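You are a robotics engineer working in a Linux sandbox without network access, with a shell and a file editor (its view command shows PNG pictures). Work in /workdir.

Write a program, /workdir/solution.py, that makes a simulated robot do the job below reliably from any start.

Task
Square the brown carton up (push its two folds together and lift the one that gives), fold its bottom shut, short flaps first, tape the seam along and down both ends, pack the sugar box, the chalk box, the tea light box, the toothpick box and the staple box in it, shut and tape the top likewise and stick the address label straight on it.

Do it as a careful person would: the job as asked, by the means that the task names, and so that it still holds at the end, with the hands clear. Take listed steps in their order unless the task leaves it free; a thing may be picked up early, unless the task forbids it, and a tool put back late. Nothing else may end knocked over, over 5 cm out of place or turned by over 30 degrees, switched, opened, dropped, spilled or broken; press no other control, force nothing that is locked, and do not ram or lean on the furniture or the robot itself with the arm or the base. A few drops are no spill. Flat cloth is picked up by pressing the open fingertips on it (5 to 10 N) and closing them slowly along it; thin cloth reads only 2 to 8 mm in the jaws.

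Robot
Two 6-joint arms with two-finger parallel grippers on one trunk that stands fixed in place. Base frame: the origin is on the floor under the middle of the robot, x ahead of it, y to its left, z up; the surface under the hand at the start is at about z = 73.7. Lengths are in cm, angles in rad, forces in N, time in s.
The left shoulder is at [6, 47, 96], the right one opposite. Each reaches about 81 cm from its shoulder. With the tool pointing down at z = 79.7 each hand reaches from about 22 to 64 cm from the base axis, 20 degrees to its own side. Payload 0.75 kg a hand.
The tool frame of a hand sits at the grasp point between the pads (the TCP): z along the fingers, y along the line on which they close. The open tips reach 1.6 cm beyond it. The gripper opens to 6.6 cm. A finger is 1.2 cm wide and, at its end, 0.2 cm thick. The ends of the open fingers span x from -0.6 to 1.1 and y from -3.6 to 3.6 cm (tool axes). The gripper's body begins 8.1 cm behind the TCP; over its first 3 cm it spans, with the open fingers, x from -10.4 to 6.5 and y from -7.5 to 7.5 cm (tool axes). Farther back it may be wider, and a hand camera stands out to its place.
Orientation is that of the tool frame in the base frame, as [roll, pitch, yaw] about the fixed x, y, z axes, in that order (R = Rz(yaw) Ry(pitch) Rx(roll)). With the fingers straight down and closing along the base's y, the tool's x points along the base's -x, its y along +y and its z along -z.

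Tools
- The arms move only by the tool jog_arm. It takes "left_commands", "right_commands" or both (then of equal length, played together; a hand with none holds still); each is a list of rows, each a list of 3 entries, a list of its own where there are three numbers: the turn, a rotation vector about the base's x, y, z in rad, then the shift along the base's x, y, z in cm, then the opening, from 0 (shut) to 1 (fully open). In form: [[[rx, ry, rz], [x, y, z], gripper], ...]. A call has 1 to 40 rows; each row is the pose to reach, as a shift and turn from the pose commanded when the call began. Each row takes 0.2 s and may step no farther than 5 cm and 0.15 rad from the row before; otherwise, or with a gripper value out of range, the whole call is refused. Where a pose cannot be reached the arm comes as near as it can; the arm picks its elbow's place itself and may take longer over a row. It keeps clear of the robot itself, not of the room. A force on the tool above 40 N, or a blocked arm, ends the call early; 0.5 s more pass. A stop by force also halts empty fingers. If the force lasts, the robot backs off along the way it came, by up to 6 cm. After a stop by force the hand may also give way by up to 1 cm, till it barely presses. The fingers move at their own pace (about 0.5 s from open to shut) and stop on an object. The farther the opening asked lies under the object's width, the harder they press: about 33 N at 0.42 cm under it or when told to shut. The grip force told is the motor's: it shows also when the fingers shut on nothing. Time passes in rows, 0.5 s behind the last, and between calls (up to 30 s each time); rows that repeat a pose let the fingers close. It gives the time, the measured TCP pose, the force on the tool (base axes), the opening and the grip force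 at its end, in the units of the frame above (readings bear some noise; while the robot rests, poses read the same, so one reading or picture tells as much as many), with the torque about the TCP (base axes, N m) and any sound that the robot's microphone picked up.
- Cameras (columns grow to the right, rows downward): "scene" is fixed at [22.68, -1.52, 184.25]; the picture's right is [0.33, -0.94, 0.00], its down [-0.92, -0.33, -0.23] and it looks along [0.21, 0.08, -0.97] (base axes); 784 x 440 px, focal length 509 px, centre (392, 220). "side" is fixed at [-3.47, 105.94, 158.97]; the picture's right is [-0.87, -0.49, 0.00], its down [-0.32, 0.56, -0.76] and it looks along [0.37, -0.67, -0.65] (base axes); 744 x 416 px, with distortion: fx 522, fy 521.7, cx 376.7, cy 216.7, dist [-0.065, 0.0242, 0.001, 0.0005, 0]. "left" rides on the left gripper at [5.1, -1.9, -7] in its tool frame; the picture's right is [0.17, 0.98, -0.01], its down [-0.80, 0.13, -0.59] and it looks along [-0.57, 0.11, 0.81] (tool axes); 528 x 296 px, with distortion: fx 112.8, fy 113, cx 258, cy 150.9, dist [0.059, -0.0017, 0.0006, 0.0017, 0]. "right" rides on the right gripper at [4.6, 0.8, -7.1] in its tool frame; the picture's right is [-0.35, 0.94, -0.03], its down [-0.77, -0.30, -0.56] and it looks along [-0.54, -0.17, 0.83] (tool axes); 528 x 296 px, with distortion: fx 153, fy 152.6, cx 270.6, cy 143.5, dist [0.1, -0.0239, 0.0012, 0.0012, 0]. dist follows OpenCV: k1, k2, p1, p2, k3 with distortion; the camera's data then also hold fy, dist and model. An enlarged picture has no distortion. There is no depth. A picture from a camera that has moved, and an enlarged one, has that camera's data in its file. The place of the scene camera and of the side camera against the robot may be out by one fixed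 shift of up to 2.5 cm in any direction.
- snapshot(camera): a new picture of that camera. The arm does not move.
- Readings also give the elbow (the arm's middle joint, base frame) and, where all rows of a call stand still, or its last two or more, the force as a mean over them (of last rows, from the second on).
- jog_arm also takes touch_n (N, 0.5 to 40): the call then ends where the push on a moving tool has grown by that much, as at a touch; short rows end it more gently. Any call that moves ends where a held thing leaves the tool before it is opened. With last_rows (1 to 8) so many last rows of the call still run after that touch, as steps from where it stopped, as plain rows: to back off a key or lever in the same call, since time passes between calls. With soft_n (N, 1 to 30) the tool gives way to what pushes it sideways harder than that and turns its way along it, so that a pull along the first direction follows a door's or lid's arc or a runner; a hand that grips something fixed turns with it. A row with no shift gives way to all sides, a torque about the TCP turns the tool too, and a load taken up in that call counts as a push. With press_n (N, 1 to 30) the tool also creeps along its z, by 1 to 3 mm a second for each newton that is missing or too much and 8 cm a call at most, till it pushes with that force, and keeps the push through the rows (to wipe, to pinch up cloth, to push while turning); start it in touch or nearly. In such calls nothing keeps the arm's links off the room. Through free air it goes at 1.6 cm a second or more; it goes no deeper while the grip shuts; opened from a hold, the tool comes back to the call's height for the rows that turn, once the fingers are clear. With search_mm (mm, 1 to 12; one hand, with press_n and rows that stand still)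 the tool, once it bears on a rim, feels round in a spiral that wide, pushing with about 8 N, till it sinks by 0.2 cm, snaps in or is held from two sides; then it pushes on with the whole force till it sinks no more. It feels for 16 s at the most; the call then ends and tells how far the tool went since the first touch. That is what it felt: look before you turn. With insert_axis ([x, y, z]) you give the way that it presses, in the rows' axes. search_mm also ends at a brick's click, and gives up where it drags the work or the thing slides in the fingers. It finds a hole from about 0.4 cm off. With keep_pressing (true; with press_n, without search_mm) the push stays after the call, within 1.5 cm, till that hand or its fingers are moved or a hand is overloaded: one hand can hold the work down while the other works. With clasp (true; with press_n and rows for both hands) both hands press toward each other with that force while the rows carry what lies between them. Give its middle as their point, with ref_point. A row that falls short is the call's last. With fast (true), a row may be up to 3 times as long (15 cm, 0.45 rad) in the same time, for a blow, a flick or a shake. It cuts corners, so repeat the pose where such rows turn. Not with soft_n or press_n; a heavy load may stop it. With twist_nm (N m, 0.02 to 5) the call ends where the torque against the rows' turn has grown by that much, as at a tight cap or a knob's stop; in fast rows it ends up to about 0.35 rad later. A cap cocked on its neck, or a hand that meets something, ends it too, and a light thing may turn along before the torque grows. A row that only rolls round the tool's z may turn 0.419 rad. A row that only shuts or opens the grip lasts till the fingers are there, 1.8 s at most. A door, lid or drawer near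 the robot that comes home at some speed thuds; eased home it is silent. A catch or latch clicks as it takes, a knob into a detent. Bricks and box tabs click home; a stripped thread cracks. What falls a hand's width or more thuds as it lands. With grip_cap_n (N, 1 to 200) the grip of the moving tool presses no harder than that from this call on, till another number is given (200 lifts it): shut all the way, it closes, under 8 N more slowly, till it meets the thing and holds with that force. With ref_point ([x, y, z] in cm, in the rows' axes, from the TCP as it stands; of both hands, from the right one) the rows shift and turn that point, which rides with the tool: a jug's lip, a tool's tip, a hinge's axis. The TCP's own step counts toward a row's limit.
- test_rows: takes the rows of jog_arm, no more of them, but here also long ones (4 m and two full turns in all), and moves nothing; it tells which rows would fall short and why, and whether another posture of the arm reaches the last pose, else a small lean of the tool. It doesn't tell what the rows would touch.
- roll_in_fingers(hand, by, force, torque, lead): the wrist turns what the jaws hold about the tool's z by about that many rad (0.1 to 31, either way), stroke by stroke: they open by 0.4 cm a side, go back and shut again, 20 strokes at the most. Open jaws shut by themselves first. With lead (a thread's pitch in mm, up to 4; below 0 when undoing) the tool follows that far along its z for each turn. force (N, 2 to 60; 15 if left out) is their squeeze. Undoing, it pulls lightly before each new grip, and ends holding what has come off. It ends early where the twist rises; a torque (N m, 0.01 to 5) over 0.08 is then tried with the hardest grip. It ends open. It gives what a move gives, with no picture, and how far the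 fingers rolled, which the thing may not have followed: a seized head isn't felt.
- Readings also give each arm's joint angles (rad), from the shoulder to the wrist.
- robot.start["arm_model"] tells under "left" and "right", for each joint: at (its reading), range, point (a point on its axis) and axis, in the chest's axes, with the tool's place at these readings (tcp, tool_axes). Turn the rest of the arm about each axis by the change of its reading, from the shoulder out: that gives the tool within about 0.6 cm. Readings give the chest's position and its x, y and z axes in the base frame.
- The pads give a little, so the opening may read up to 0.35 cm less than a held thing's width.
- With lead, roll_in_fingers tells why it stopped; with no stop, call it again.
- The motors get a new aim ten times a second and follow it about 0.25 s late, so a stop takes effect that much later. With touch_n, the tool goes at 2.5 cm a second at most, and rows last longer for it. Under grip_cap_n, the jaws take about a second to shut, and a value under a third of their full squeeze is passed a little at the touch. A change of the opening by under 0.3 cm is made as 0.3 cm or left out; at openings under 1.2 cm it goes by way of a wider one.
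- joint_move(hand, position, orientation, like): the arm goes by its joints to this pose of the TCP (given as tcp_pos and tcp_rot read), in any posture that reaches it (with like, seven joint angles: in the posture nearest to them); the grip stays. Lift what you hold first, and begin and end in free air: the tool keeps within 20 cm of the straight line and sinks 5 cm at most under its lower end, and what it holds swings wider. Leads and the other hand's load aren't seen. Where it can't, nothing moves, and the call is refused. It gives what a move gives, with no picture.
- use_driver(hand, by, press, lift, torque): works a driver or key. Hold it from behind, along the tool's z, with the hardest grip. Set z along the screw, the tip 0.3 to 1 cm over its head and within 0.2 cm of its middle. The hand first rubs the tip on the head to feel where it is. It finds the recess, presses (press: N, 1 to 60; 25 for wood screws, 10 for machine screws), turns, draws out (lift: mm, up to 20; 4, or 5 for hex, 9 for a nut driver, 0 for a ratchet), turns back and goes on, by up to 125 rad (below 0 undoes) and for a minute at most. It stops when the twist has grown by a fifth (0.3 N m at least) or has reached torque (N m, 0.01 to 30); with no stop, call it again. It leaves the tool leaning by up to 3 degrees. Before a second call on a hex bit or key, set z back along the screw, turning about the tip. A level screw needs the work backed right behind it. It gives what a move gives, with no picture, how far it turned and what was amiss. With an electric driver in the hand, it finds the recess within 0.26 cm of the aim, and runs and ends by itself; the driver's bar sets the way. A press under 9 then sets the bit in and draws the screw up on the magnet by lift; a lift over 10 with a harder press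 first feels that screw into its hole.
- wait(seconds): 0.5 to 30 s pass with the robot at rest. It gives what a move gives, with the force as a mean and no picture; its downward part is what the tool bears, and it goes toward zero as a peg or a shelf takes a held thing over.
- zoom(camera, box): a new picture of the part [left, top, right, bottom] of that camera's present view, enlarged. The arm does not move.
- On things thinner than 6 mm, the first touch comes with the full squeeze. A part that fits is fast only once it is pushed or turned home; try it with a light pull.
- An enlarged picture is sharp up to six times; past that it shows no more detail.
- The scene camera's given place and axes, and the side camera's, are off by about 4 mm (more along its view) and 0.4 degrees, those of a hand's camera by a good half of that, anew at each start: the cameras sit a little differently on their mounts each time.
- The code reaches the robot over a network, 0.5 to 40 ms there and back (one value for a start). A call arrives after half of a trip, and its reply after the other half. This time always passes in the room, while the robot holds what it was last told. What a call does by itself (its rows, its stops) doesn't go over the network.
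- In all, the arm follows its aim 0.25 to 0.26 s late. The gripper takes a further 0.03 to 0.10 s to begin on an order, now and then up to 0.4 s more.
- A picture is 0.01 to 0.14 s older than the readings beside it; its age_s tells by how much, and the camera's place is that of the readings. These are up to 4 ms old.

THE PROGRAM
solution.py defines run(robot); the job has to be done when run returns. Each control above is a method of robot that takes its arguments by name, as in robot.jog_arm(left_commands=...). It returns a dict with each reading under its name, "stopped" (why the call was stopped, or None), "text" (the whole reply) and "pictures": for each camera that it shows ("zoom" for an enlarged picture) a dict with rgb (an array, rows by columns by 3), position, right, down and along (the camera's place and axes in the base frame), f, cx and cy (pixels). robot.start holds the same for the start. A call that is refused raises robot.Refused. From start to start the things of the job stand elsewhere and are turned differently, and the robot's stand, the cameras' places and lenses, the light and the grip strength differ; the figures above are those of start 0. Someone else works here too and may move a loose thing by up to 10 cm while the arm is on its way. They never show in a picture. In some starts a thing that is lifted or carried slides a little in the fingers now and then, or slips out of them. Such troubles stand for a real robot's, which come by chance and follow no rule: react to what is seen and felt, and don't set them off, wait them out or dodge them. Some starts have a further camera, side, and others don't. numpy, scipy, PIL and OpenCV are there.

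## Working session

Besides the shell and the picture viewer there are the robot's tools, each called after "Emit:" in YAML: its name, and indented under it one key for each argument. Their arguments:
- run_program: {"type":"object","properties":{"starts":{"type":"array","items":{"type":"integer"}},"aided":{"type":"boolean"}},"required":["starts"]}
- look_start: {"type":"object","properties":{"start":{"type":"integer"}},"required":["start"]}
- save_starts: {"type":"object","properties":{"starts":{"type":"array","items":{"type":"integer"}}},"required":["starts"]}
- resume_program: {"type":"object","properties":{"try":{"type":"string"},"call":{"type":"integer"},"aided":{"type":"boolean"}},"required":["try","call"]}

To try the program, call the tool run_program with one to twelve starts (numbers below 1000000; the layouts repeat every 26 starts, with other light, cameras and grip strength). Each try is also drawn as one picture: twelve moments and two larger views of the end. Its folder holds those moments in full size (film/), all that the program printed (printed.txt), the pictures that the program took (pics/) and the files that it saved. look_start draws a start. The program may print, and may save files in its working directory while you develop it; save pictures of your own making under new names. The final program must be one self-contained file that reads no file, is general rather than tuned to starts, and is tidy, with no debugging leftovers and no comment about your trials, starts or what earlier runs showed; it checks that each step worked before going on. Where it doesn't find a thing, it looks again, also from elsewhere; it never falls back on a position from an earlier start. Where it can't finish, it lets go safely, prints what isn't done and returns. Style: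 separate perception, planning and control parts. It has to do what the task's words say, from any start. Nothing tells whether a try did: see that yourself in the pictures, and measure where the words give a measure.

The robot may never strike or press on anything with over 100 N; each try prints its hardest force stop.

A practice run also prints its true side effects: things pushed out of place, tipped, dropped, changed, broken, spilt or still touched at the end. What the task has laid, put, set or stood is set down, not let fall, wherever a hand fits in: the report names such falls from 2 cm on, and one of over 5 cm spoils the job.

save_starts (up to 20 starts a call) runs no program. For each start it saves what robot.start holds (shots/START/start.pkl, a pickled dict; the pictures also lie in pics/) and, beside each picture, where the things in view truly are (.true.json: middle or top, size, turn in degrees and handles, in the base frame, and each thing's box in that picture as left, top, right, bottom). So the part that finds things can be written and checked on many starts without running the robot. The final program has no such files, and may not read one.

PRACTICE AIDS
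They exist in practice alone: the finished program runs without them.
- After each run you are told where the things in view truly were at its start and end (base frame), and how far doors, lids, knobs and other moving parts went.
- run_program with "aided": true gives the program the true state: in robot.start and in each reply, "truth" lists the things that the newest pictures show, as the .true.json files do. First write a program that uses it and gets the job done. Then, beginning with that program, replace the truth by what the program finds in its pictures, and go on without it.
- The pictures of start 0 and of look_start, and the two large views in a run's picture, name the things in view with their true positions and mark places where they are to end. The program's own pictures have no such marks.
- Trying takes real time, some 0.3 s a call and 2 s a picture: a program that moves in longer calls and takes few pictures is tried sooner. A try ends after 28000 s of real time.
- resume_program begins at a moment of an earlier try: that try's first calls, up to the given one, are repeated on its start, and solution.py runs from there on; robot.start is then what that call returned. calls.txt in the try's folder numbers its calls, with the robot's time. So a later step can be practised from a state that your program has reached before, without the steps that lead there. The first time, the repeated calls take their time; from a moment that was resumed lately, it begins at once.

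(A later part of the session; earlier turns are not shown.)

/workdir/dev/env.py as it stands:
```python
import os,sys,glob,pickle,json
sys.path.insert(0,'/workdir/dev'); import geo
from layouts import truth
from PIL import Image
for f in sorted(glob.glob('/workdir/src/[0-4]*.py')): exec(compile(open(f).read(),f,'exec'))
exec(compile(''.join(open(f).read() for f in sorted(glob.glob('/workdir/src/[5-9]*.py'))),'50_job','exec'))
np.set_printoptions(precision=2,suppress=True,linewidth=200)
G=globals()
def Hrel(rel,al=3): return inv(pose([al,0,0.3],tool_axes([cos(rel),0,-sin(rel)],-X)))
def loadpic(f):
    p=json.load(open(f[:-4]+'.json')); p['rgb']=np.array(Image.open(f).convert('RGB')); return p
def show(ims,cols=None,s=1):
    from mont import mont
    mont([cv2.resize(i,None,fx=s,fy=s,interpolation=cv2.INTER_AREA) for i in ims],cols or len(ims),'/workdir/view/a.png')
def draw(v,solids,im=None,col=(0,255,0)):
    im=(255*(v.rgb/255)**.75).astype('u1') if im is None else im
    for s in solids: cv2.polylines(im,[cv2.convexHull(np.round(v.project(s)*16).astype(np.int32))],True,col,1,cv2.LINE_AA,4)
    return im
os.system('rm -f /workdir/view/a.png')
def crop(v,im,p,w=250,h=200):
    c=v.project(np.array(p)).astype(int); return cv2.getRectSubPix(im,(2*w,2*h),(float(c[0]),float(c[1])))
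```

```bash
cd /workdir && wc -l src/*.py && cat src/50_job.py
```

```text
   192 src/00_head.py
    32 src/05_arm.py
    63 src/15_things.py
   428 src/20_sight.py
   404 src/30_plan.py
    62 src/31_plan_pack.py
   201 src/32_plan_tape.py
    40 src/33_plan_label.py
   209 src/40_arms.py
   267 src/50_job.py
   299 src/51_job_carton.py
   241 src/52_job_tape.py
    51 src/54_job_pack.py
    53 src/56_job_label.py
    96 src/58_job_run.py
  2638 total


CARRYING_TRIES = 7  # for steps in which a thing may slip out of the fingers


def check(condition, failure):
    if not condition:
        raise Halt(failure)


class Job:
    """The steps of the job."""

    def __init__(self, robot):
        self.arms, self.work = Arms(robot), Workplace()
        self.sight, self.overview = Sight(robot, self.arms), None
        self.flat = self.tube = self.carton = self.bench = self.gun_home = self.gun_hold = self.gun_seat = self.taken_at = None
        self.foot, self.far_flap, self.failed_slides, self.handled = LONG_HINGE + FLAP, 0, 0, set()

    # Moving about, and recovering from a failed step

    def travel(self, load=(), tries=3, **paths):
        """Brings the hands through free air to the beginnings of their paths."""
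        arms, blocks = self.arms, self.work.solids()
        for hand in set(HANDS) - set(paths):
            blocks = blocks + moved(arms.base[hand], arm_solids(hand, arms.joints(hand), arms.opening(hand)))
        for hand in paths:
            if arms.adrift[hand]:
                arms.restart(hand)
        routes = {hand: route(hand, arms.solve(hand, arms.aim[hand], arms.joints(hand)), [arms.own_pose(hand, T) for T in path],
                              arms.gap[hand], moved(inv(arms.base[hand]), blocks), load) for hand, path in paths.items()}
        try:
            arms.follow(**routes)
        except FellShort:
            check(tries > 1, "an arm could not get to its place")
            self.travel(load, tries - 1, **paths)

    def park(self, *hands):
        away = {hand: [parked(hand)] for hand in hands or HANDS if apart(self.arms.aim[hand], parked(hand)) > 4}
        if away:
            self.travel(**away)

    def let_go(self):
        """Eases off, sets down what the hands carry and takes them out of the way."""
        arms = self.arms
        with suppress(Halt):
            arms.move(**both(arms.pose), push=both(lambda _: 0 * Z))
        for hand in HANDS:
            with suppress(Halt):
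                self.withdraw(hand)
        with suppress(Halt):
            self.park()

    def withdraw(self, hand):
        arms, work = self.arms, self.work
        gun = hand == "right" and self.gun_hold is not None and self.holds_gun()
        box = hand == "left" and arms.gap[hand] + 3 < arms.opening(hand)
        if not gun and not box:
            arms.burden[hand], arms.contact[hand] = (0.0, TIP), TIP
            if arms.opening(hand) > 0.08:  # shut on nothing, the fingers stay so: in opening, one could slip under something
                arms.go(hand, gap=min(arms.opening(hand) + 2, FULL_OPENING), hold=2)
        if apart(arms.aim[hand], parked(hand)) > 4:
            with suppress(Halt):
                arms.go(hand, way_out(hand, arms.aim[hand], 5.0, work.solids()), speed=6)
            arms.draw_in(hand)
        if gun:
            self.park("left")
            self.put_gun(bench_room(work))
        elif box:
            self.travel(left=[raised(self.taken_at, 4.5), self.taken_at], load=[block(5, 2.6, 3)])
            self.set_box_down(self.taken_at)

    def persist(self, step, look=None, tries=3):
        """Does a step. Where it fails, lets go, looks how things stand and begins it anew."""
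        for _ in range(tries - 1):
            try:
                return step()
            except Halt as failure:
                print(f"Trying again: {failure}.")
                self.let_go()
                if look:
                    look()
        return step()

    # Finding the things

    def look_over_table(self):
        self.park()
        self.overview = self.sight.look([block((22, 86), (-72, 66), (74, 78))], 0, 0.1)
        return self.overview

    def views(self):
        yield self.overview
        yield self.look_over_table()
        for hand, y in product(HANDS, (45, 15)):
            self.travel(**{hand: [pose([38, SIDE[hand] * y, 104], DOWN)]})
            view = self.sight.from_hand(hand)
            self.park()
            yield view

    def seek(self, name, find):
        """Finds a thing in the latest overview, else in a new one, else from the hands."""
        return first((T for T in map(find, self.views()) if T is not None), f"the {name} is nowhere to be seen")

    def spot_box(self, name, view):
        work = self.work
        covered = view.plan(view.paint(work.solids("table", "platform", "sign", *BOXES)), work.table + BOXES[name][0][2])
        return find_box(view, name, work.table, work.top > covered, name in self.handled)

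    def seek_boxes(self, names):
        self.work.boxes = {name: self.seek(name, partial(self.spot_box, name)) for name in names}

    def locate_gun(self):
        self.look_over_table()
        self.work.gun = self.seek("tape gun", lambda view: find_gun(view, self.work.table))
        return self.work.gun

    def survey(self):
        """Finds all things while the carton lies flat."""
        work = self.work
        self.look_over_table()
        self.flat = self.seek("carton", lambda view: find_flat_carton(view, *((74, 3) if work.table is None else (work.table,))))
        work.table, work.carton = self.flat[2, 3], [apply(self.flat, FLAT_CARTON)]
        work.gun = self.seek("tape gun", lambda view: find_gun(view, work.table))
        work.label = self.seek("label", lambda view: find_label(view, work.table))
        work.feeder = moved(work.label, [FEEDER, LABEL_END])
        work.top = find_table(self.overview, work.table, work.solids("table", "platform", "sign", *BOXES))
        self.seek_boxes(BOXES)
        others = self.overview.paint([apply(T, box_corners(name) * 1.2) for name, T in work.boxes.items()] + work.feeder)
        work.sign = find_sign(self.overview, work.table, work.top > self.overview.plan(others, work.table))

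    def flat_unmoved(self):
        now = fit_flat_carton(self.sight.look(self.work.carton), self.flat, 0.001)
        if now is not None and apart(now, self.flat) < 0.4:
            return True
        self.survey()
        return False

    def measure_arm(self, hand):
        looks, before = [], self.flat
        for T in viewpoints(hand, before[:3, 3], self.work.solids()):
            self.travel(**{hand: [T]})
            self.arms.call("wait", seconds=0.5)
            looks.append((self.arms.joints(hand), self.sight.from_hand(hand).hide([apply(self.work.gun, GUN_ROLL)], 2)))
        self.park()
        return fit_arm(hand, looks, before) if self.flat_unmoved() else None

    def find_carton(self, guess, shape, spread=()):
        """Looks at the opened carton, which should be near the guess and have this shape. None if it isn't so."""
        for margin in (7, 18):
            view = self.sight.look(moved(guess, shape(*[0] * len(spread))), margin)
            found = fit_carton(view, guess, shape, spread)
            if found and apart(found[0], guess) < margin - 2:
                self.work.carton = moved(found[0], shape(*found[1]))
                return found
        return None

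    def see_tube(self, guess, bottom_open=True):
        """Finds the carton that lies on a long wall, and checks that it is square."""
        def tube(shear):
            return moved(raised(lying(pose()), HALF_WIDTH * (cos(shear) - 1)), carton_panels(lower=bottom_open, shear=shear))

        self.work.carton = moved(guess, tube(0))
        self.park()
        found = self.find_carton(guess, tube, [10])
        check(found and abs(found[1][0]) < 20, "the carton does not lie square")
        self.tube = found[0]

    def expect_carton(self, carton, flaps):
        self.carton, self.work.carton = carton, moved(carton, carton_panels(flaps, self.foot > LID + 1))

    def see_carton(self, flaps):
        """Finds the upright carton, whose upper flaps should stand at about these angles, and returns their angles."""
        found = self.find_carton(self.carton, lambda shear, *more: carton_panels(np.add(flaps, more), self.foot > LID + 1, shear),
                                 [4] + [25] * 4)
        check(found, "the carton does not stand as it should")
        self.carton = found[0]
        return np.add(flaps, found[1][1:])

    # Handling the boxes

    def reach_for_box(self, name, limits):
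        """Brings the open left fingers down round a box. Returns the tool's pose, and that in the box's frame."""
        arms, work = self.arms, self.work
        arms.gap["left"], hovering = FULL_OPENING, None
        for _ in range(4):
            grasp, hold = first(box_grasps(work, name, **limits), f"the {name} cannot be gripped where it lies now")
            if hovering is not None and travel_time(grasp, hovering, 1.5, 17) < 1:
                break
            self.travel(left=[backed(grasp, 6), grasp])
            arms.settle("left")
            hovering, view = grasp, self.sight.from_hand("left")
            sightings = (self.spot_box(name, view), fit_box(view, name, work.boxes[name]))
            work.boxes[name] = first((box for box in sightings if box is not None), f"the {name} is not where it was seen")
        for path in ([backed(grasp, 4), backed(grasp, 0.9)], grasp):
            check(arms.descend("left", path, 6), f"the fingers came down on something at the {name}")
        return grasp, hold

    def take_box(self, name, **limits):
        """Grips a box with the left hand and lifts it. Returns the tool's pose in the box's frame."""
        arms, boxes = self.arms, self.work.boxes
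        grasp, hold = self.reach_for_box(name, limits)
        seen = fit_box(self.sight.from_hand("left"), name, boxes[name])
        if seen is None or apart(seen, boxes[name]) > 1.5:
            arms.go("left", backed(grasp, 6), speed=8)
            grasp, hold = self.reach_for_box(name, limits)
        arms.go("left", gap=0, hold=4, grip_cap_n=14)
        self.taken_at = grasp
        self.handled.add(name)
        self.check_box(name)
        arms.go("left", raised(grasp, 4.5), speed=8)
        self.check_box(name)
        return hold

    def check_box(self, name):
        check(min(abs(self.arms.opening("left") + 0.1 - across) for across in BOXES[name][0][1:]) < 0.45,
              f"the {name} is not between the fingers")

    def set_box_down(self, tool):
        self.arms.go("left", raised(tool, 0.1), speed=6)
        self.arms.go("left", gap=FULL_OPENING, hold=2)
        self.arms.go("left", backed(tool, 6), grip_cap_n=200)

    def draw_box(self, name):
        """Draws a box that cannot be gripped where it lies into better reach."""
        arms, near = self.arms, self.work.boxes[name][0, 3] < 32
        rake = None if near else raking(self.work, name)
        path, arms.gap["left"] = (rake, 3.0) if rake else (dragging(self.work, name, near), 0.0)
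        self.travel(left=path)
        arms.settle("left")
        if not rake:
            arms.go("left", path[1], speed=5)
            arms.go("left", push=-6 * Z)
            arms.bear("left", 7, 1.2)
            arms.go("left", arms.aim["left"] @ inv(path[1]) @ path[2], speed=3)
        arms.go("left", path[1:] if rake else path[3:], push=0 * Z, speed=6)
        self.look_over_table()
        self.seek_boxes(self.work.boxes)

    def set_box_aside(self, name, room):
        """Takes a box and sets it down on a free spot or, if it is out of reach, draws it nearer."""
        work = self.work
        holds = {pitch: hold for pitch in BOX_PITCHES for _, hold in islice(box_grasps(work, name, (pitch,)), 1)}
        if not holds:
            self.draw_box(name)
            return
        crowded = f"there is no free place for the {name}"
        pitch = first((pitch for pitch, hold in holds.items() if free_spot(work, name, hold, room) is not None), crowded)
        hold = self.take_box(name, pitches=sorted(BOX_PITCHES, key=lambda other: abs(other - pitch - 1))[:3])
        spot = free_spot(work, name, hold, room)
        check(spot is not None, crowded)
        self.travel(left=[raised(spot @ hold, 4.5), spot @ hold], load=[apply(inv(hold), box_corners(name))])
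        self.check_box(name)
        self.set_box_down(spot @ hold)
        work.boxes[name] = spot

    def lay_flat(self, name, hold):
        """Sets down the held box, which stood on a long side, and tips it over."""
        arms, path = self.arms, tipping(self.work, name, hold)
        self.travel(left=[raised(path[0], 4.5), *path], load=[block(5, 2.6, 3)])
        arms.go("left", raised(path[0], 0.1), speed=6)
        arms.go("left", gap=FULL_OPENING, hold=2)
        arms.go("left", path[1], speed=6)
        arms.go("left", gap=0, hold=4)
        arms.go("left", path[2:4], speed=4, turn=20)
        arms.go("left", gap=BOXES[name][0][2] + 1.5, hold=2)
        arms.go("left", path[4:], speed=4, grip_cap_n=200)
```

```bash
cd /workdir && cat src/20_sight.py
```

```text
# ====================================================================================================
# Perception
# ====================================================================================================

HUES = {"red": (-14, 14), "orange": (17, 36), "yellow": (35, 60), "green": (85, 160), "blue": (200, 240)}


def ramp(values, low, high):
    return np.clip((values - low) / (high - low), 0, 1).astype(np.float32)


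class Camera:
    def __init__(self, picture, correction):
        self.position = apply(correction, picture["position"])
        self.axes = np.array([picture["right"], picture["down"], picture["along"]]) @ correction[:3, :3].T
        self.focal, self.centre = picture["f"], np.array([picture["cx"], picture["cy"]]) - 0.5

    def project(self, points):
        seen = (np.asarray(points) - self.position) @ self.axes.T
        return self.centre + self.focal * seen[..., :2] / np.maximum(seen[..., 2:], 1)


class View(Camera):
    """A picture with its camera, each pixel graded by how much it looks like each colour of the workplace."""

    def __init__(self, picture, correction=pose(), grey=None, fingers=()):
        super().__init__(picture, correction)
        self.rgb = cv2.GaussianBlur(picture["rgb"].astype(np.float32), (0, 0), 0.7)
        self.shape = self.rgb.shape[:2]
        self.open = picture["rgb"].any(axis=2).astype(np.float32)
        self.grey = self.table_grey(self.paint(fingers)) if grey is None else grey
        hue, depth, light = cv2.split(cv2.cvtColor(self.rgb / self.grey, cv2.COLOR_RGB2HSV))

        def tint(low, high, least, strength=depth):
            return ramp(np.abs(wrap(hue - (low + high) / 2)), (high - low) / 2 + 3, (high - low) / 2 - 1) \
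                * ramp(strength, least - 0.06, least + 0.06) * ramp(light, 0.2, 0.35)

        pale, under_glare = ramp(depth, 0.29, 0.19), depth * np.maximum(light, 1)
        self.light, self.depth = light, depth
        self.tinge = {name: tint(*span, 0.22, under_glare) for name, span in HUES.items()}
        self.colour = {"red": tint(*HUES["red"], 0.35, under_glare), "amber": tint(17, 58, 0.54),
                       "brown": tint(19, 44, 0.25, under_glare),
                       "white": pale * ramp(light, 1.2, 1.45), "dark": ramp(depth, 0.35, 0.25) * ramp(light, 0.75, 0.6),
                       "grey": ramp(depth, 0.35, 0.25) * ramp(light, 1.35, 0.75),
                       "table": pale * ramp(light, 0.6, 0.78) * ramp(light, 1.45, 1.2)}

    def table_grey(self, covered):
        """The colour of the table top, which fills most of the space in front of the robot."""
        points = np.array([[x, y, 74.0] for x in range(28, 70) for y in range(-55, 55)])
        points = points[(points - self.position) @ self.axes[2] > 1]
        points = points[np.linalg.norm(points - self.position, axis=1) < 15 + 2 * (self.position[2] - 74)]
        columns, rows = self.project(points).round().astype(int).T
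        shown = (columns >= 0) & (columns < self.shape[1]) & (rows >= 0) & (rows < self.shape[0])
        shown[shown] = covered[rows[shown], columns[shown]] == 0
        pixels = self.rgb[rows[shown], columns[shown]] if shown.sum() > 30 else self.rgb[covered == 0]
        depth = np.ptp(pixels, axis=1) / (pixels.max(axis=1) + 1)
        pixels = pixels[depth <= max(0.25, np.percentile(depth, 10))] + 0.5
        light = pixels.mean(axis=1)
        grey = np.median(pixels[(light >= np.percentile(light, 40)) & (light <= np.percentile(light, 80))], axis=0)
        for _ in range(2):
            off = np.maximum(np.ptp(pixels / grey, axis=1) / 0.2, np.abs((pixels / grey).mean(axis=1) - 1) / 0.3)
            grey = np.median(pixels[off <= max(1, off.min())], axis=0)
        return grey

    def panels(self, colour, within=()):
        """Grades what is white, and also what is pale and ringed by a colour: a box's printed panel in the shade.

        Within the given solids, the ring may have gaps.
        """
        frame = (self.tinge[colour] > 0.5).astype(np.uint8)
        if (frame * self.paint(within)).any():
            cv2.fillConvexPoly(frame, cv2.convexHull(cv2.findNonZero(frame * self.paint(within))), 1)
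        mirrored = np.vstack([frame[::-1], frame])  # closes a ring that the picture's upper edge cuts
        ringed = ndimage.binary_fill_holes(mirrored)[len(frame):] * (1 - self.tinge[colour])
        return np.maximum(self.colour["white"], 0.8 * ringed * ramp(self.depth, 0.29, 0.19) * ramp(self.light, 0.7, 0.9))

    def paint(self, solids):
        """The pixels that convex solids cover."""
        mask = np.zeros(self.shape, np.uint8)
        for solid in solids:
            cv2.fillConvexPoly(mask, cv2.convexHull(np.round(self.project(solid) * 16).astype(np.int32)), 1, shift=4)
        return mask

    def hide(self, solids, margin=0.7):
        """Marks what lies behind these solids as unseen."""
        self.open = self.open * (1 - self.paint([(solid[:, None] + block(*[margin] * 3)).reshape(-1, 3) for solid in solids]))
        return self

    def share(self, grades, solids):
        return cv2.mean(grades, self.paint(solids))[0]

    def total(self, grades, solids):
        mask = self.paint(solids)
        return cv2.mean(grades, mask)[0] * cv2.countNonZero(mask)

    def plan(self, grades, z):
        """The grades as seen straight from above, on the cells of the table plan."""
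        pixels = self.project(np.dstack([PLAN, np.full(PLAN.shape[:2], z)])).astype(np.float32)
        return cv2.remap(grades, pixels[..., 0], pixels[..., 1], cv2.INTER_LINEAR)


CELL = 0.25
PLAN = np.dstack(np.meshgrid(np.arange(10, 90, CELL), np.arange(-80, 80, CELL)))


def outline_mask(solids, origin=PLAN[0, 0], shape=PLAN.shape[:2]):
    """The cells of a plan that convex solids cover."""
    mask = np.zeros(shape, np.uint8)
    for solid in solids:
        cv2.fillConvexPoly(mask, cv2.convexHull(np.round((solid[:, :2] - origin) / CELL * 16).astype(np.int32)), 1, shift=4)
    return mask


def stencil(solids, yaw):
    """The turned outline of solids round the middle cell of a small plan."""
    cells = int(np.linalg.norm(np.vstack(solids)[:, :2], axis=1).max() / CELL) + 2
    turned = [solid @ rz(np.radians(yaw)).T for solid in solids]
    return outline_mask(turned, -cells * CELL, (2 * cells + 1,) * 2).astype(np.float32)


def coverage(plan, solids, yaw):
    """For each cell, the mean of a plan under the solids if they stood there."""
    kernel = stencil(solids, yaw)
    return cv2.filter2D(plan, -1, kernel / kernel.sum(), borderType=cv2.BORDER_CONSTANT)


def search(parts, yaws):
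    """The match, place and yaw at which all parts of a thing, each a plan of its colour and solids, match best."""
    found = []
    for yaw in yaws:
        match = np.prod([np.maximum(coverage(plan, solids, yaw), 0) for plan, solids in parts], axis=0)
        cell = np.unravel_index(match.argmax(), match.shape)
        found.append((match[cell] ** (1 / len(parts)), *PLAN[cell], yaw))
    return max(found)


def climb(score, start, steps, rounds=2):
    """The numbers near the start that give the highest score."""
    best, steps = np.array(start, float), np.array(steps, float)
    for lap in range(rounds):
        simplex = np.vstack([np.zeros(len(best)), np.eye(len(best)) * (-0.5) ** lap])
        best = best + steps * optimize.minimize(lambda u: -score(*(best + u * steps)), simplex[0], method="Nelder-Mead",
                                                options={"initial_simplex": simplex, "xatol": 0.03, "fatol": np.inf}).x
    return best


def trace(view, own, other, solids, reach):
    """Finds the edge between two grades along the outline of solids, within so many cm.

    Returns a function that tells, for the same solids placed elsewhere, by how many cm their outline misses it.
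    """
    corners, first, samples, normals = np.vstack(solids), 0, [], []
    pixels, mask, each = view.project(corners), view.paint(solids), np.eye(len(corners))
    for solid in solids:
        hull = first + cv2.convexHull(view.project(solid).astype(np.float32), returnPoints=False)[:, 0]
        for a, b in zip(hull, np.roll(hull, -1)):
            count = int(np.linalg.norm(corners[b] - corners[a]) / 0.5 + 0.5)
            samples += [each[a] + (each[b] - each[a]) * (i + 0.5) / count for i in range(count)]
            normals += [unit((pixels[b] - pixels[a])[::-1] * [1, -1])] * count
        first += len(solid)
    samples, normals, steps = np.array(samples), np.array(normals), np.linspace(-1.3, 1.3, 53)
    points, scale = view.project(samples @ corners), view.focal / np.maximum((samples @ corners - view.position) @ view.axes[2],
                                                                             1)
    span = np.maximum(reach * scale, 5)

    def read(grades, offsets):
        where = (points[:, None] + offsets[..., None] * normals[:, None]).astype(np.float32)
        return cv2.remap(grades, where[..., 0], where[..., 1], cv2.INTER_LINEAR)

    inside, outside = (read(grades, span[:, None] * steps) * read(view.open, span[:, None] * steps) for grades in (own, other))
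    step = ndimage.uniform_filter1d(inside, 6)[:, 3:-9] * ndimage.uniform_filter1d(outside, 6)[:, 10:-2]
    best = (step * (1 - 0.3 * np.abs(steps[6:-6]))).argmax(axis=1)
    sure = (step.max(axis=1) > 0.3) & (read(mask, np.full((len(points), 1), 1.6))[:, 0] == 0)
    edge = points + (span * steps[6:-6][best])[:, None] * normals
    return lambda placed: (np.sum((view.project(samples @ np.vstack(placed)) - edge) * normals, axis=1) / scale)[sure]


def align(sightings, spread, reaches=(2.0, 1.0, 0.5)):
    """The numbers, each likely within its spread, for which outlines best follow the edges in the pictures.

    Each sighting is a view, the grades of a thing and of its background, and a function from the numbers to solids.
    Also returns how many cm of outline agree.
    """
    numbers, spread = np.zeros(len(spread)), np.asarray(spread, float)
    for reach in reaches:
        traces = [(trace(view, own, other, model(*numbers), reach), model) for view, own, other, model in sightings]

        def misses(trial):
            return np.concatenate([miss(model(*trial)) for miss, model in traces])

        def costs(trial):
            miss = misses(trial) / (0.3 * reach)
            return np.concatenate([np.sign(miss) * np.sqrt(np.log1p(miss ** 2)), 2 * trial / spread])

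        numbers = optimize.least_squares(costs, numbers, x_scale=spread, xtol=1e-3, ftol=1e-4).x
    return numbers, 0.5 * np.sum(np.abs(misses(numbers)) < 0.25)


def rim(x, y, width):
    """Four strips along the inside of a rectangle's edge."""
    return [block((s * x, s * (x - width)), y, 0) for s in (1, -1)] + [block(x, (s * y, s * (y - width)), 0) for s in (1, -1)]


def find_box(view, name, table, top, handled=False):
    """The pose of a box on the part of the plan marked in top: a white panel in a frame of the box's colour.

    A box that has been handled may show its plain underside instead.
    """
    (length, width, height), colour = BOXES[name]
    own, white = (view.plan(grades, table + height) * top for grades in (view.tinge[colour], view.panels(colour)))
    for panel, least in ((white, 0.42), (own, 0.7))[:1 + handled]:
        match, x, y, yaw = search([(own, rim(length / 2, width / 2, 0.5)), (panel, [block(length / 2 - 0.8, width / 2 - 0.8, 0)]),
                                   (1 - np.maximum(own, white), rim(length / 2 + 2, width / 2 + 2, 1))], range(0, 180, 10))
        if match > least:
            return fit_box(view, name, place(x, y, table + height / 2, yaw))
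    return None


def fit_box(view, name, guess):
    own, corners = view.tinge[BOXES[name][1]], box_corners(name)
    grades = 2 * own + np.maximum(1.5 * view.panels(BOXES[name][1], [apply(guess, 1.2 * corners)]), view.colour["dark"]) - 1

    def T(x, y, yaw):
        return pose(guess[:3, 3] + [x, y, 0], rz(np.radians(yaw)) @ guess[:3, :3])

    found = T(*climb(lambda *p: view.total(grades, [apply(T(*p), corners)]), [0, 0, 0], [0.6, 0.6, 6]))
    return found if view.share(own, [apply(found, corners)]) > 0.08 \
        and view.share(grades, [apply(found, corners)]) > 0.2 else None


def find_flat_carton(view, table, depth=0.001):
    plan = view.plan(view.colour["brown"] * (1 - view.colour["amber"]) * ramp(view.light, 0.6, 0.8), table + 1)
    match, x, y, yaw = search([(plan, [FLAT_CARTON]), (1 - plan, rim(15, 20.5, 2))], range(-90, 90, 5))
    return fit_flat_carton(view, place(x, y, table, yaw), depth) if match > 0.7 else None


def card_sighting(view, model):
    return view, view.colour["brown"], (1 - view.colour["brown"]) * ramp(view.light, 0.45, 0.65), model


def fit_flat_carton(view, guess, depth):
    """The flat carton's pose. Its size in the picture may tell its distance to be off by about depth."""
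    ray = unit(guess[:3, 3] - view.position)

    def T(x, y, yaw, farther):
        return pose(farther * ray) @ guess @ place(x, y, 0, yaw)

    found, agreed = align([card_sighting(view, lambda *p: moved(T(*p), FLAT_LAYERS))], [3, 3, 8, depth])
    return T(*found) if agreed > 50 else None


def fit_carton(view, guess, shape, spread=()):
    """The pose of the opened carton near a guess, and the further numbers that its shape takes. None if it isn't there."""
    def outlined(start):
        sighting = card_sighting(view, lambda x, y, yaw, *more: moved(start @ place(x, y, 0, yaw), shape(*more)))
        (x, y, yaw, *more), agreed = align([sighting], [2, 2, 6, *spread])
        return agreed, start @ place(x, y, 0, yaw), more

    tape = view.colour["amber"] * ramp(view.light, 0.6, 0.8)  # shaded card is as deep in colour, but darker
    solids, grades = shape(*[0] * len(spread)), (2 * view.colour["brown"] - tape - 1) * view.open
    x, y, yaw = climb(lambda x, y, yaw: view.total(grades, moved(guess @ place(x, y, 0, yaw), solids)), [0, 0, 0], [3, 3, 8], 1)
    rough = guess @ place(x, y, 0, yaw)
    agreed, found, more = max(map(outlined, [rough, guess] if apart(rough, guess) > 1.2 else [rough]), key=lambda fit: fit[0])
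    enough = 12 if travel_time(found, guess, 1.5, 4) < 1 else 25
    card = (view.colour["brown"] - 4 * view.colour["table"] * (1 - view.colour["brown"])) * view.open
    return (found, more) if agreed > enough and view.total(card, moved(found, shape(*more))) > 0 else None


def fit_arm(hand, looks, flat):
    """The errors of an arm's joint zeros, base and camera mount, from its postures and views of the flat carton."""
    def errors(*p):
        return np.radians(p[:6]), pose(SHOULDER[hand]) @ nudged(*p[6:12]) @ pose(-SHOULDER[hand]), nudged(*p[12:])

    def model(q):
        def solids(*p):
            zero, base, mount = errors(*p)
            return moved(forward(hand, q)[0] @ inv(base @ forward(hand, q + zero)[0] @ mount) @ flat, FLAT_LAYERS)
        return solids

    spread = [1.5, 1.5, 1.5, 4, 2, 4] + [2] * 3 + [0.5] * 3 + [0.2] * 3 + [0.3] * 3
    found, agreed = align([card_sighting(view, model(q)) for q, view in looks], spread, (5, 3, 1.5, 0.7, 0.5))
    return errors(*found) if agreed > 45 * len(looks) else None


def find_gun(view, table):
    red, amber = (view.plan(view.colour[kind], table + 5) for kind in ("red", "amber"))
    match, x, y, yaw = search([(red, [GUN_HANDLE]), (red, [GUN_HUB]), (np.maximum(red, amber), [GUN_ROLL])], range(-180, 180, 6))
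    return fit_lying_gun(view, place(x, y, table + GUN_HEIGHT, yaw)) if match > 0.6 else None


def gun_match(view):
    """A function that tells how well the picture shows the tape gun at a pose."""
    red = 2 * view.colour["red"] + view.colour["dark"] - 1
    roll = red + 2 * view.colour["amber"]
    return lambda T: 2 * view.total(red, [apply(T, GUN_HANDLE)]) + view.total(roll, [apply(T, GUN_ROLL)])


def fit_lying_gun(view, guess):
    match, middle = gun_match(view), pose([9, 0, 0])

    def T(x, y, yaw):
        return guess @ middle @ place(x, y, 0, yaw) @ inv(middle)

    found = T(*climb(lambda *p: match(T(*p)), [0, 0, 0], [0.6, 0.6, 4]))
    return found if view.share(view.colour["red"], moved(found, [GUN_HANDLE, GUN_HUB])) > 0.6 else None


def fit_held_gun(view, tool, hold):
    """The tool's pose in the frame of the gun, which may have swung and slid in the fingers. None if it isn't seen."""
    red = (2 * view.colour["red"] - 0.7) * view.open
    tape = red + (2 * view.colour["amber"] + 0.3 * view.colour["brown"]) * view.open
    per_cm = view.focal / np.linalg.norm(tool[:3, 3] - view.position)

    def held(swing, twist, along, deeper):
        return pose(hold[:3, 3] + [0.7 * along, 0, 0.3 * deeper], rot(Y, 12 * swing) @ rot(Z, twist) @ hold[:3, :3])

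    def match(*slip):
        gun = tool @ inv(held(*slip))
        plated = apply(inv(gun), view.position)[2] < 0
        shown = 1 - plated * view.paint([apply(gun, GUN_PLATE)])
        return (view.total(red, [apply(gun, GUN_HANDLE)]) + view.total(tape * shown,
                                                                       moved(gun, [GUN_ROLL, GUN_ROLLER]))) / per_cm ** 2

    start = max(([swing, 0, 0, 0] for swing in np.arange(-3, 2.1, 0.5)), key=lambda slip: match(*slip))
    slip = climb(lambda *slip: match(*slip) - 0.5 * np.dot(slip, slip), start, [0.3, 0.5, 0.5, 0.5])
    return held(*slip) if match(*slip) > 20 else None


def find_label(view, table):
    """The label on its feeder: white, with nothing white round it, and grey on all sides but the free end."""
    white, grey = (view.plan(grades, table + LABEL_HEIGHT) for grades in (view.colour["white"], view.colour["grey"] * view.open))
    sides = [block((-4, 5), (4.4 * s, 5.6 * s), 0) for s in (1, -1)] + [block((6.3 * s, 7.3 * s), 3.5, 0) for s in (1, -1)]
    match, x, y, yaw = search([(white, [LABEL])] * 3 + [(grey, sides[:3])] + [(1 - white, [side]) for side in sides],
                              range(-84, 90, 6))
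    return fit_label(view, place(x, y, table + LABEL_HEIGHT, yaw)) if match > 0.8 else None


def fit_label(view, guess):
    grades = 2 * view.colour["white"] - 0.7
    x, y, yaw = climb(lambda x, y, yaw: view.total(grades, [apply(guess @ place(x, y, 0, yaw), LABEL)]), [0, 0, 0], [0.6, 0.6, 4])
    found = guess @ place(x, y, 0, yaw)
    return found if view.share(view.colour["white"], [apply(found, LABEL)]) > 0.4 else None


def flaps_showing(view, carton):
    """How much lit card shows, where that is least, at the places of the two folded long flaps over the carton's middle."""
    card, patch = view.colour["brown"] * ramp(view.light, 0.6, 0.8), block((BOARD, BOARD), 1.5, (4, 6.5))
    flap = pose([HALF_WIDTH, 0, LONG_HINGE], rot(Y, -FOLDED[0]))
    return min(view.share(card, [apply(carton @ place(0, 0, 0, yaw) @ flap, patch)]) for yaw in (0, 180))


def tape_contrast(view, carton):
    """By how much the seam is deeper in colour than the flaps beside it, or shinier, where that is least."""
    def lead(grades, y):
        strips = [apply(carton, block(span, (y - 2, y + 2), (LID, LID))) for span in (1.2, (-6.5, -4), (4, 6.5))]
        return view.share(grades, strips[:1]) - view.share(grades, strips[1:])

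    return min(max(lead(view.depth, y), lead(np.log(view.light + 0.01), y)) for y in (-7, 0, 7))


def box_showing(view, name, box):
    """How much of the place where a box's top should be shows anything but brown card."""
    top = box_corners(name)[1::2] * [0.8, 0.8, 1]
    return view.share(np.maximum(1 - view.colour["brown"], view.colour["amber"]), [apply(box, top)])


def largest_patch(mask):
    parts = ndimage.label(cv2.morphologyEx(mask.astype(np.uint8), cv2.MORPH_OPEN, np.ones((7, 7))))[0]
    return parts == np.bincount(parts[parts > 0], minlength=2)[1:].argmax() + 1


def find_table(view, table, things):
    """The cells of the plan that lie on the table top, parts of which the things on it may cut off."""
    lit = (view.plan(view.colour["table"] * (view.light > 0.75), table) > 0.5) & (PLAN[..., 0] > 18)
    covered = cv2.dilate(view.plan(view.paint(things), table), np.ones((13, 13))) > 0
    return outline_mask([PLAN[largest_patch(lit | covered) > covered]])


def find_sign(view, table, top):
    """A block over the instruction sign, if one stands at the back of the table."""
    white = ndimage.binary_fill_holes(view.plan(view.colour["white"], table) * top * (PLAN[..., 0] > 55) > 0.3)
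    cells = PLAN[largest_patch(white)].astype(np.float32)
    if len(cells) * CELL ** 2 < 80:
        return []
    yaw = wrap(cv2.minAreaRect(cells)[2], 90)
    back, along = (cells @ rz(np.radians(yaw))[:2, :2]).T
    foot = along[back < back.min() + 3]
    return [apply(place(0, 0, table, yaw) @ pose(back.min() * X, rot(Y, 22)), block((0, 8), (foot.min(), foot.max()), (0, 26)))]


class Sight:
    """Takes the pictures."""

    def __init__(self, robot, arms):
        self.robot, self.arms, self.picture, self.correction = robot, arms, robot.start["pictures"]["scene"], pose()
        self.grey, self.hand_greys = View(self.picture).grey, both(lambda _: [])
        self.frames = both(lambda hand: [0, 0, *robot.start["pictures"][hand]["rgb"].shape[1::-1]])

    def from_hand(self, hand):
        """A hand camera's view. Where little of the table shows in it, the camera's earlier views tell the table's grey."""
        arms, picture = self.arms, self.robot.zoom(camera=hand, box=self.frames[hand])["pictures"]["zoom"]
        correction, greys = arms.camera_correction(hand), self.hand_greys[hand]
        greys.append(View(picture, correction, fingers=moved(arms.pose(hand), hand_solids(arms.opening(hand))[:2])).grey)
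        usual = np.median(greys, axis=0)
        return View(picture, correction, np.clip(greys[-1], 0.8 * usual, 1.2 * usual))

    def look(self, points, margin=5.0, detail=0.12):
        """A scene view of the points and a margin, with so many cm to a pixel at most, pieced together if need be."""
        camera, size = Camera(self.picture, self.correction), np.array(self.picture["rgb"].shape[1::-1])
        points = np.vstack(points)
        per_cm, pixels = camera.focal / np.linalg.norm(points.mean(axis=0) - camera.position), camera.project(points)
        low = np.clip(pixels.min(axis=0) - margin * per_cm, 0, size - 20)
        high = np.clip(pixels.max(axis=0) + margin * per_cm, low + 20, size)
        scale = np.clip(max(1 / (per_cm * detail), np.min(size / (high - low + 5))), 1, 6)
        tile, extent = np.round(size / scale), tuple(np.ceil((high - low) * scale).astype(int).tolist())
        centre = (camera.centre + 0.5 - low) * scale
        whole = dict(self.picture, rgb=np.zeros((*extent[::-1], 3), np.uint8), f=camera.focal * scale, cx=centre[0], cy=centre[1])
        counts = np.ceil((high - low) / (tile - 3)).astype(int)
        for index in np.ndindex(*counts):
            corner = np.clip(np.round(low + (high - low) * (np.array(index) + 0.5) / counts - tile / 2), 0, size - tile)
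            part = self.robot.zoom(camera="scene", box=[int(edge) for edge in (*corner, *(corner + tile))])["pictures"]["zoom"]
            k = whole["f"] / part["f"]
            onto = [[k, 0, whole["cx"] - 0.5 - k * (part["cx"] - 0.5)], [0, k, whole["cy"] - 0.5 - k * (part["cy"] - 0.5)]]
            cv2.warpAffine(np.ascontiguousarray(part["rgb"]), np.array(onto), extent, whole["rgb"],
                           borderMode=cv2.BORDER_TRANSPARENT)
        return View(whole, self.correction, self.grey).hide(self.arms.solids())
```

```bash
cd /workdir && cat dev/ckload.py; ls -d */ ; ls runs 2>/dev/null | tail -3; d=$(ls -d */152_start1055 2>/dev/null); echo $d; ls $d $d/pics | head -60
```

```text
exec(open('/workdir/dev/env.py').read())
def ckload(run,n):
    d=pickle.load(open(glob.glob('/workdir/runs/%s*/ck_%d.pkl'%(run,n))[0],'rb'))
    j=Job.__new__(Job); j.__dict__.update(d[0]); j.work=Workplace(); j.work.__dict__.update(d[4]); return j
def fing(d):
    h=min(HANDS,key=lambda h:np.linalg.norm(d[7][h][:3,3]-d[0]['position'])); return moved(d[7][h],hand_solids(d[5][h+'_opening'])[:2]) if d[2] is None else ()
def pview(run,n=None):
    f=sorted(glob.glob('/workdir/runs/%s*/p%s.pkl'%(run,'*' if n is None else '%04d'%n)))[-1]; d=pickle.load(open(f,'rb')); v=View(*d[:3],fing(d)); v.d=d
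    return v.hide(d[6]) if d[2] is not None else v
__pycache__/
dev/
exp/
pics/
runs/
shots/
src/
start0/
view/
152_start1060
152_start1061
152_start1062
runs/152_start1055
runs/152_start1055:
calls.txt
film
film.png
log.txt
p0009.pkl
p0015.pkl
p0017.pkl
p0020.pkl
p0023.pkl
p0030.pkl
p0032.pkl
p0035.pkl
p0038.pkl
p0041.pkl
pics
printed.txt
solution.py

runs/152_start1055/pics:
000_left.json
000_left.png
000_right.json
000_right.png
000_scene.json
000_scene.png
000_side.json
000_side.png
005_zoom.json
005_zoom.png
006_zoom.json
006_zoom.png
007_zoom.json
007_zoom.png
008_zoom.json
008_zoom.png
009_zoom.json
009_zoom.png
010_zoom.json
010_zoom.png
011_zoom.json
011_zoom.png
013_zoom.json
013_zoom.png
014_zoom.json
014_zoom.png
015_zoom.json
015_zoom.png
016_zoom.json
016_zoom.png
017_zoom.json
017_zoom.png
020_zoom.json
020_zoom.png
024_zoom.json
024_zoom.png
029_zoom.json
029_zoom.png
031_zoom.json
031_zoom.png
```

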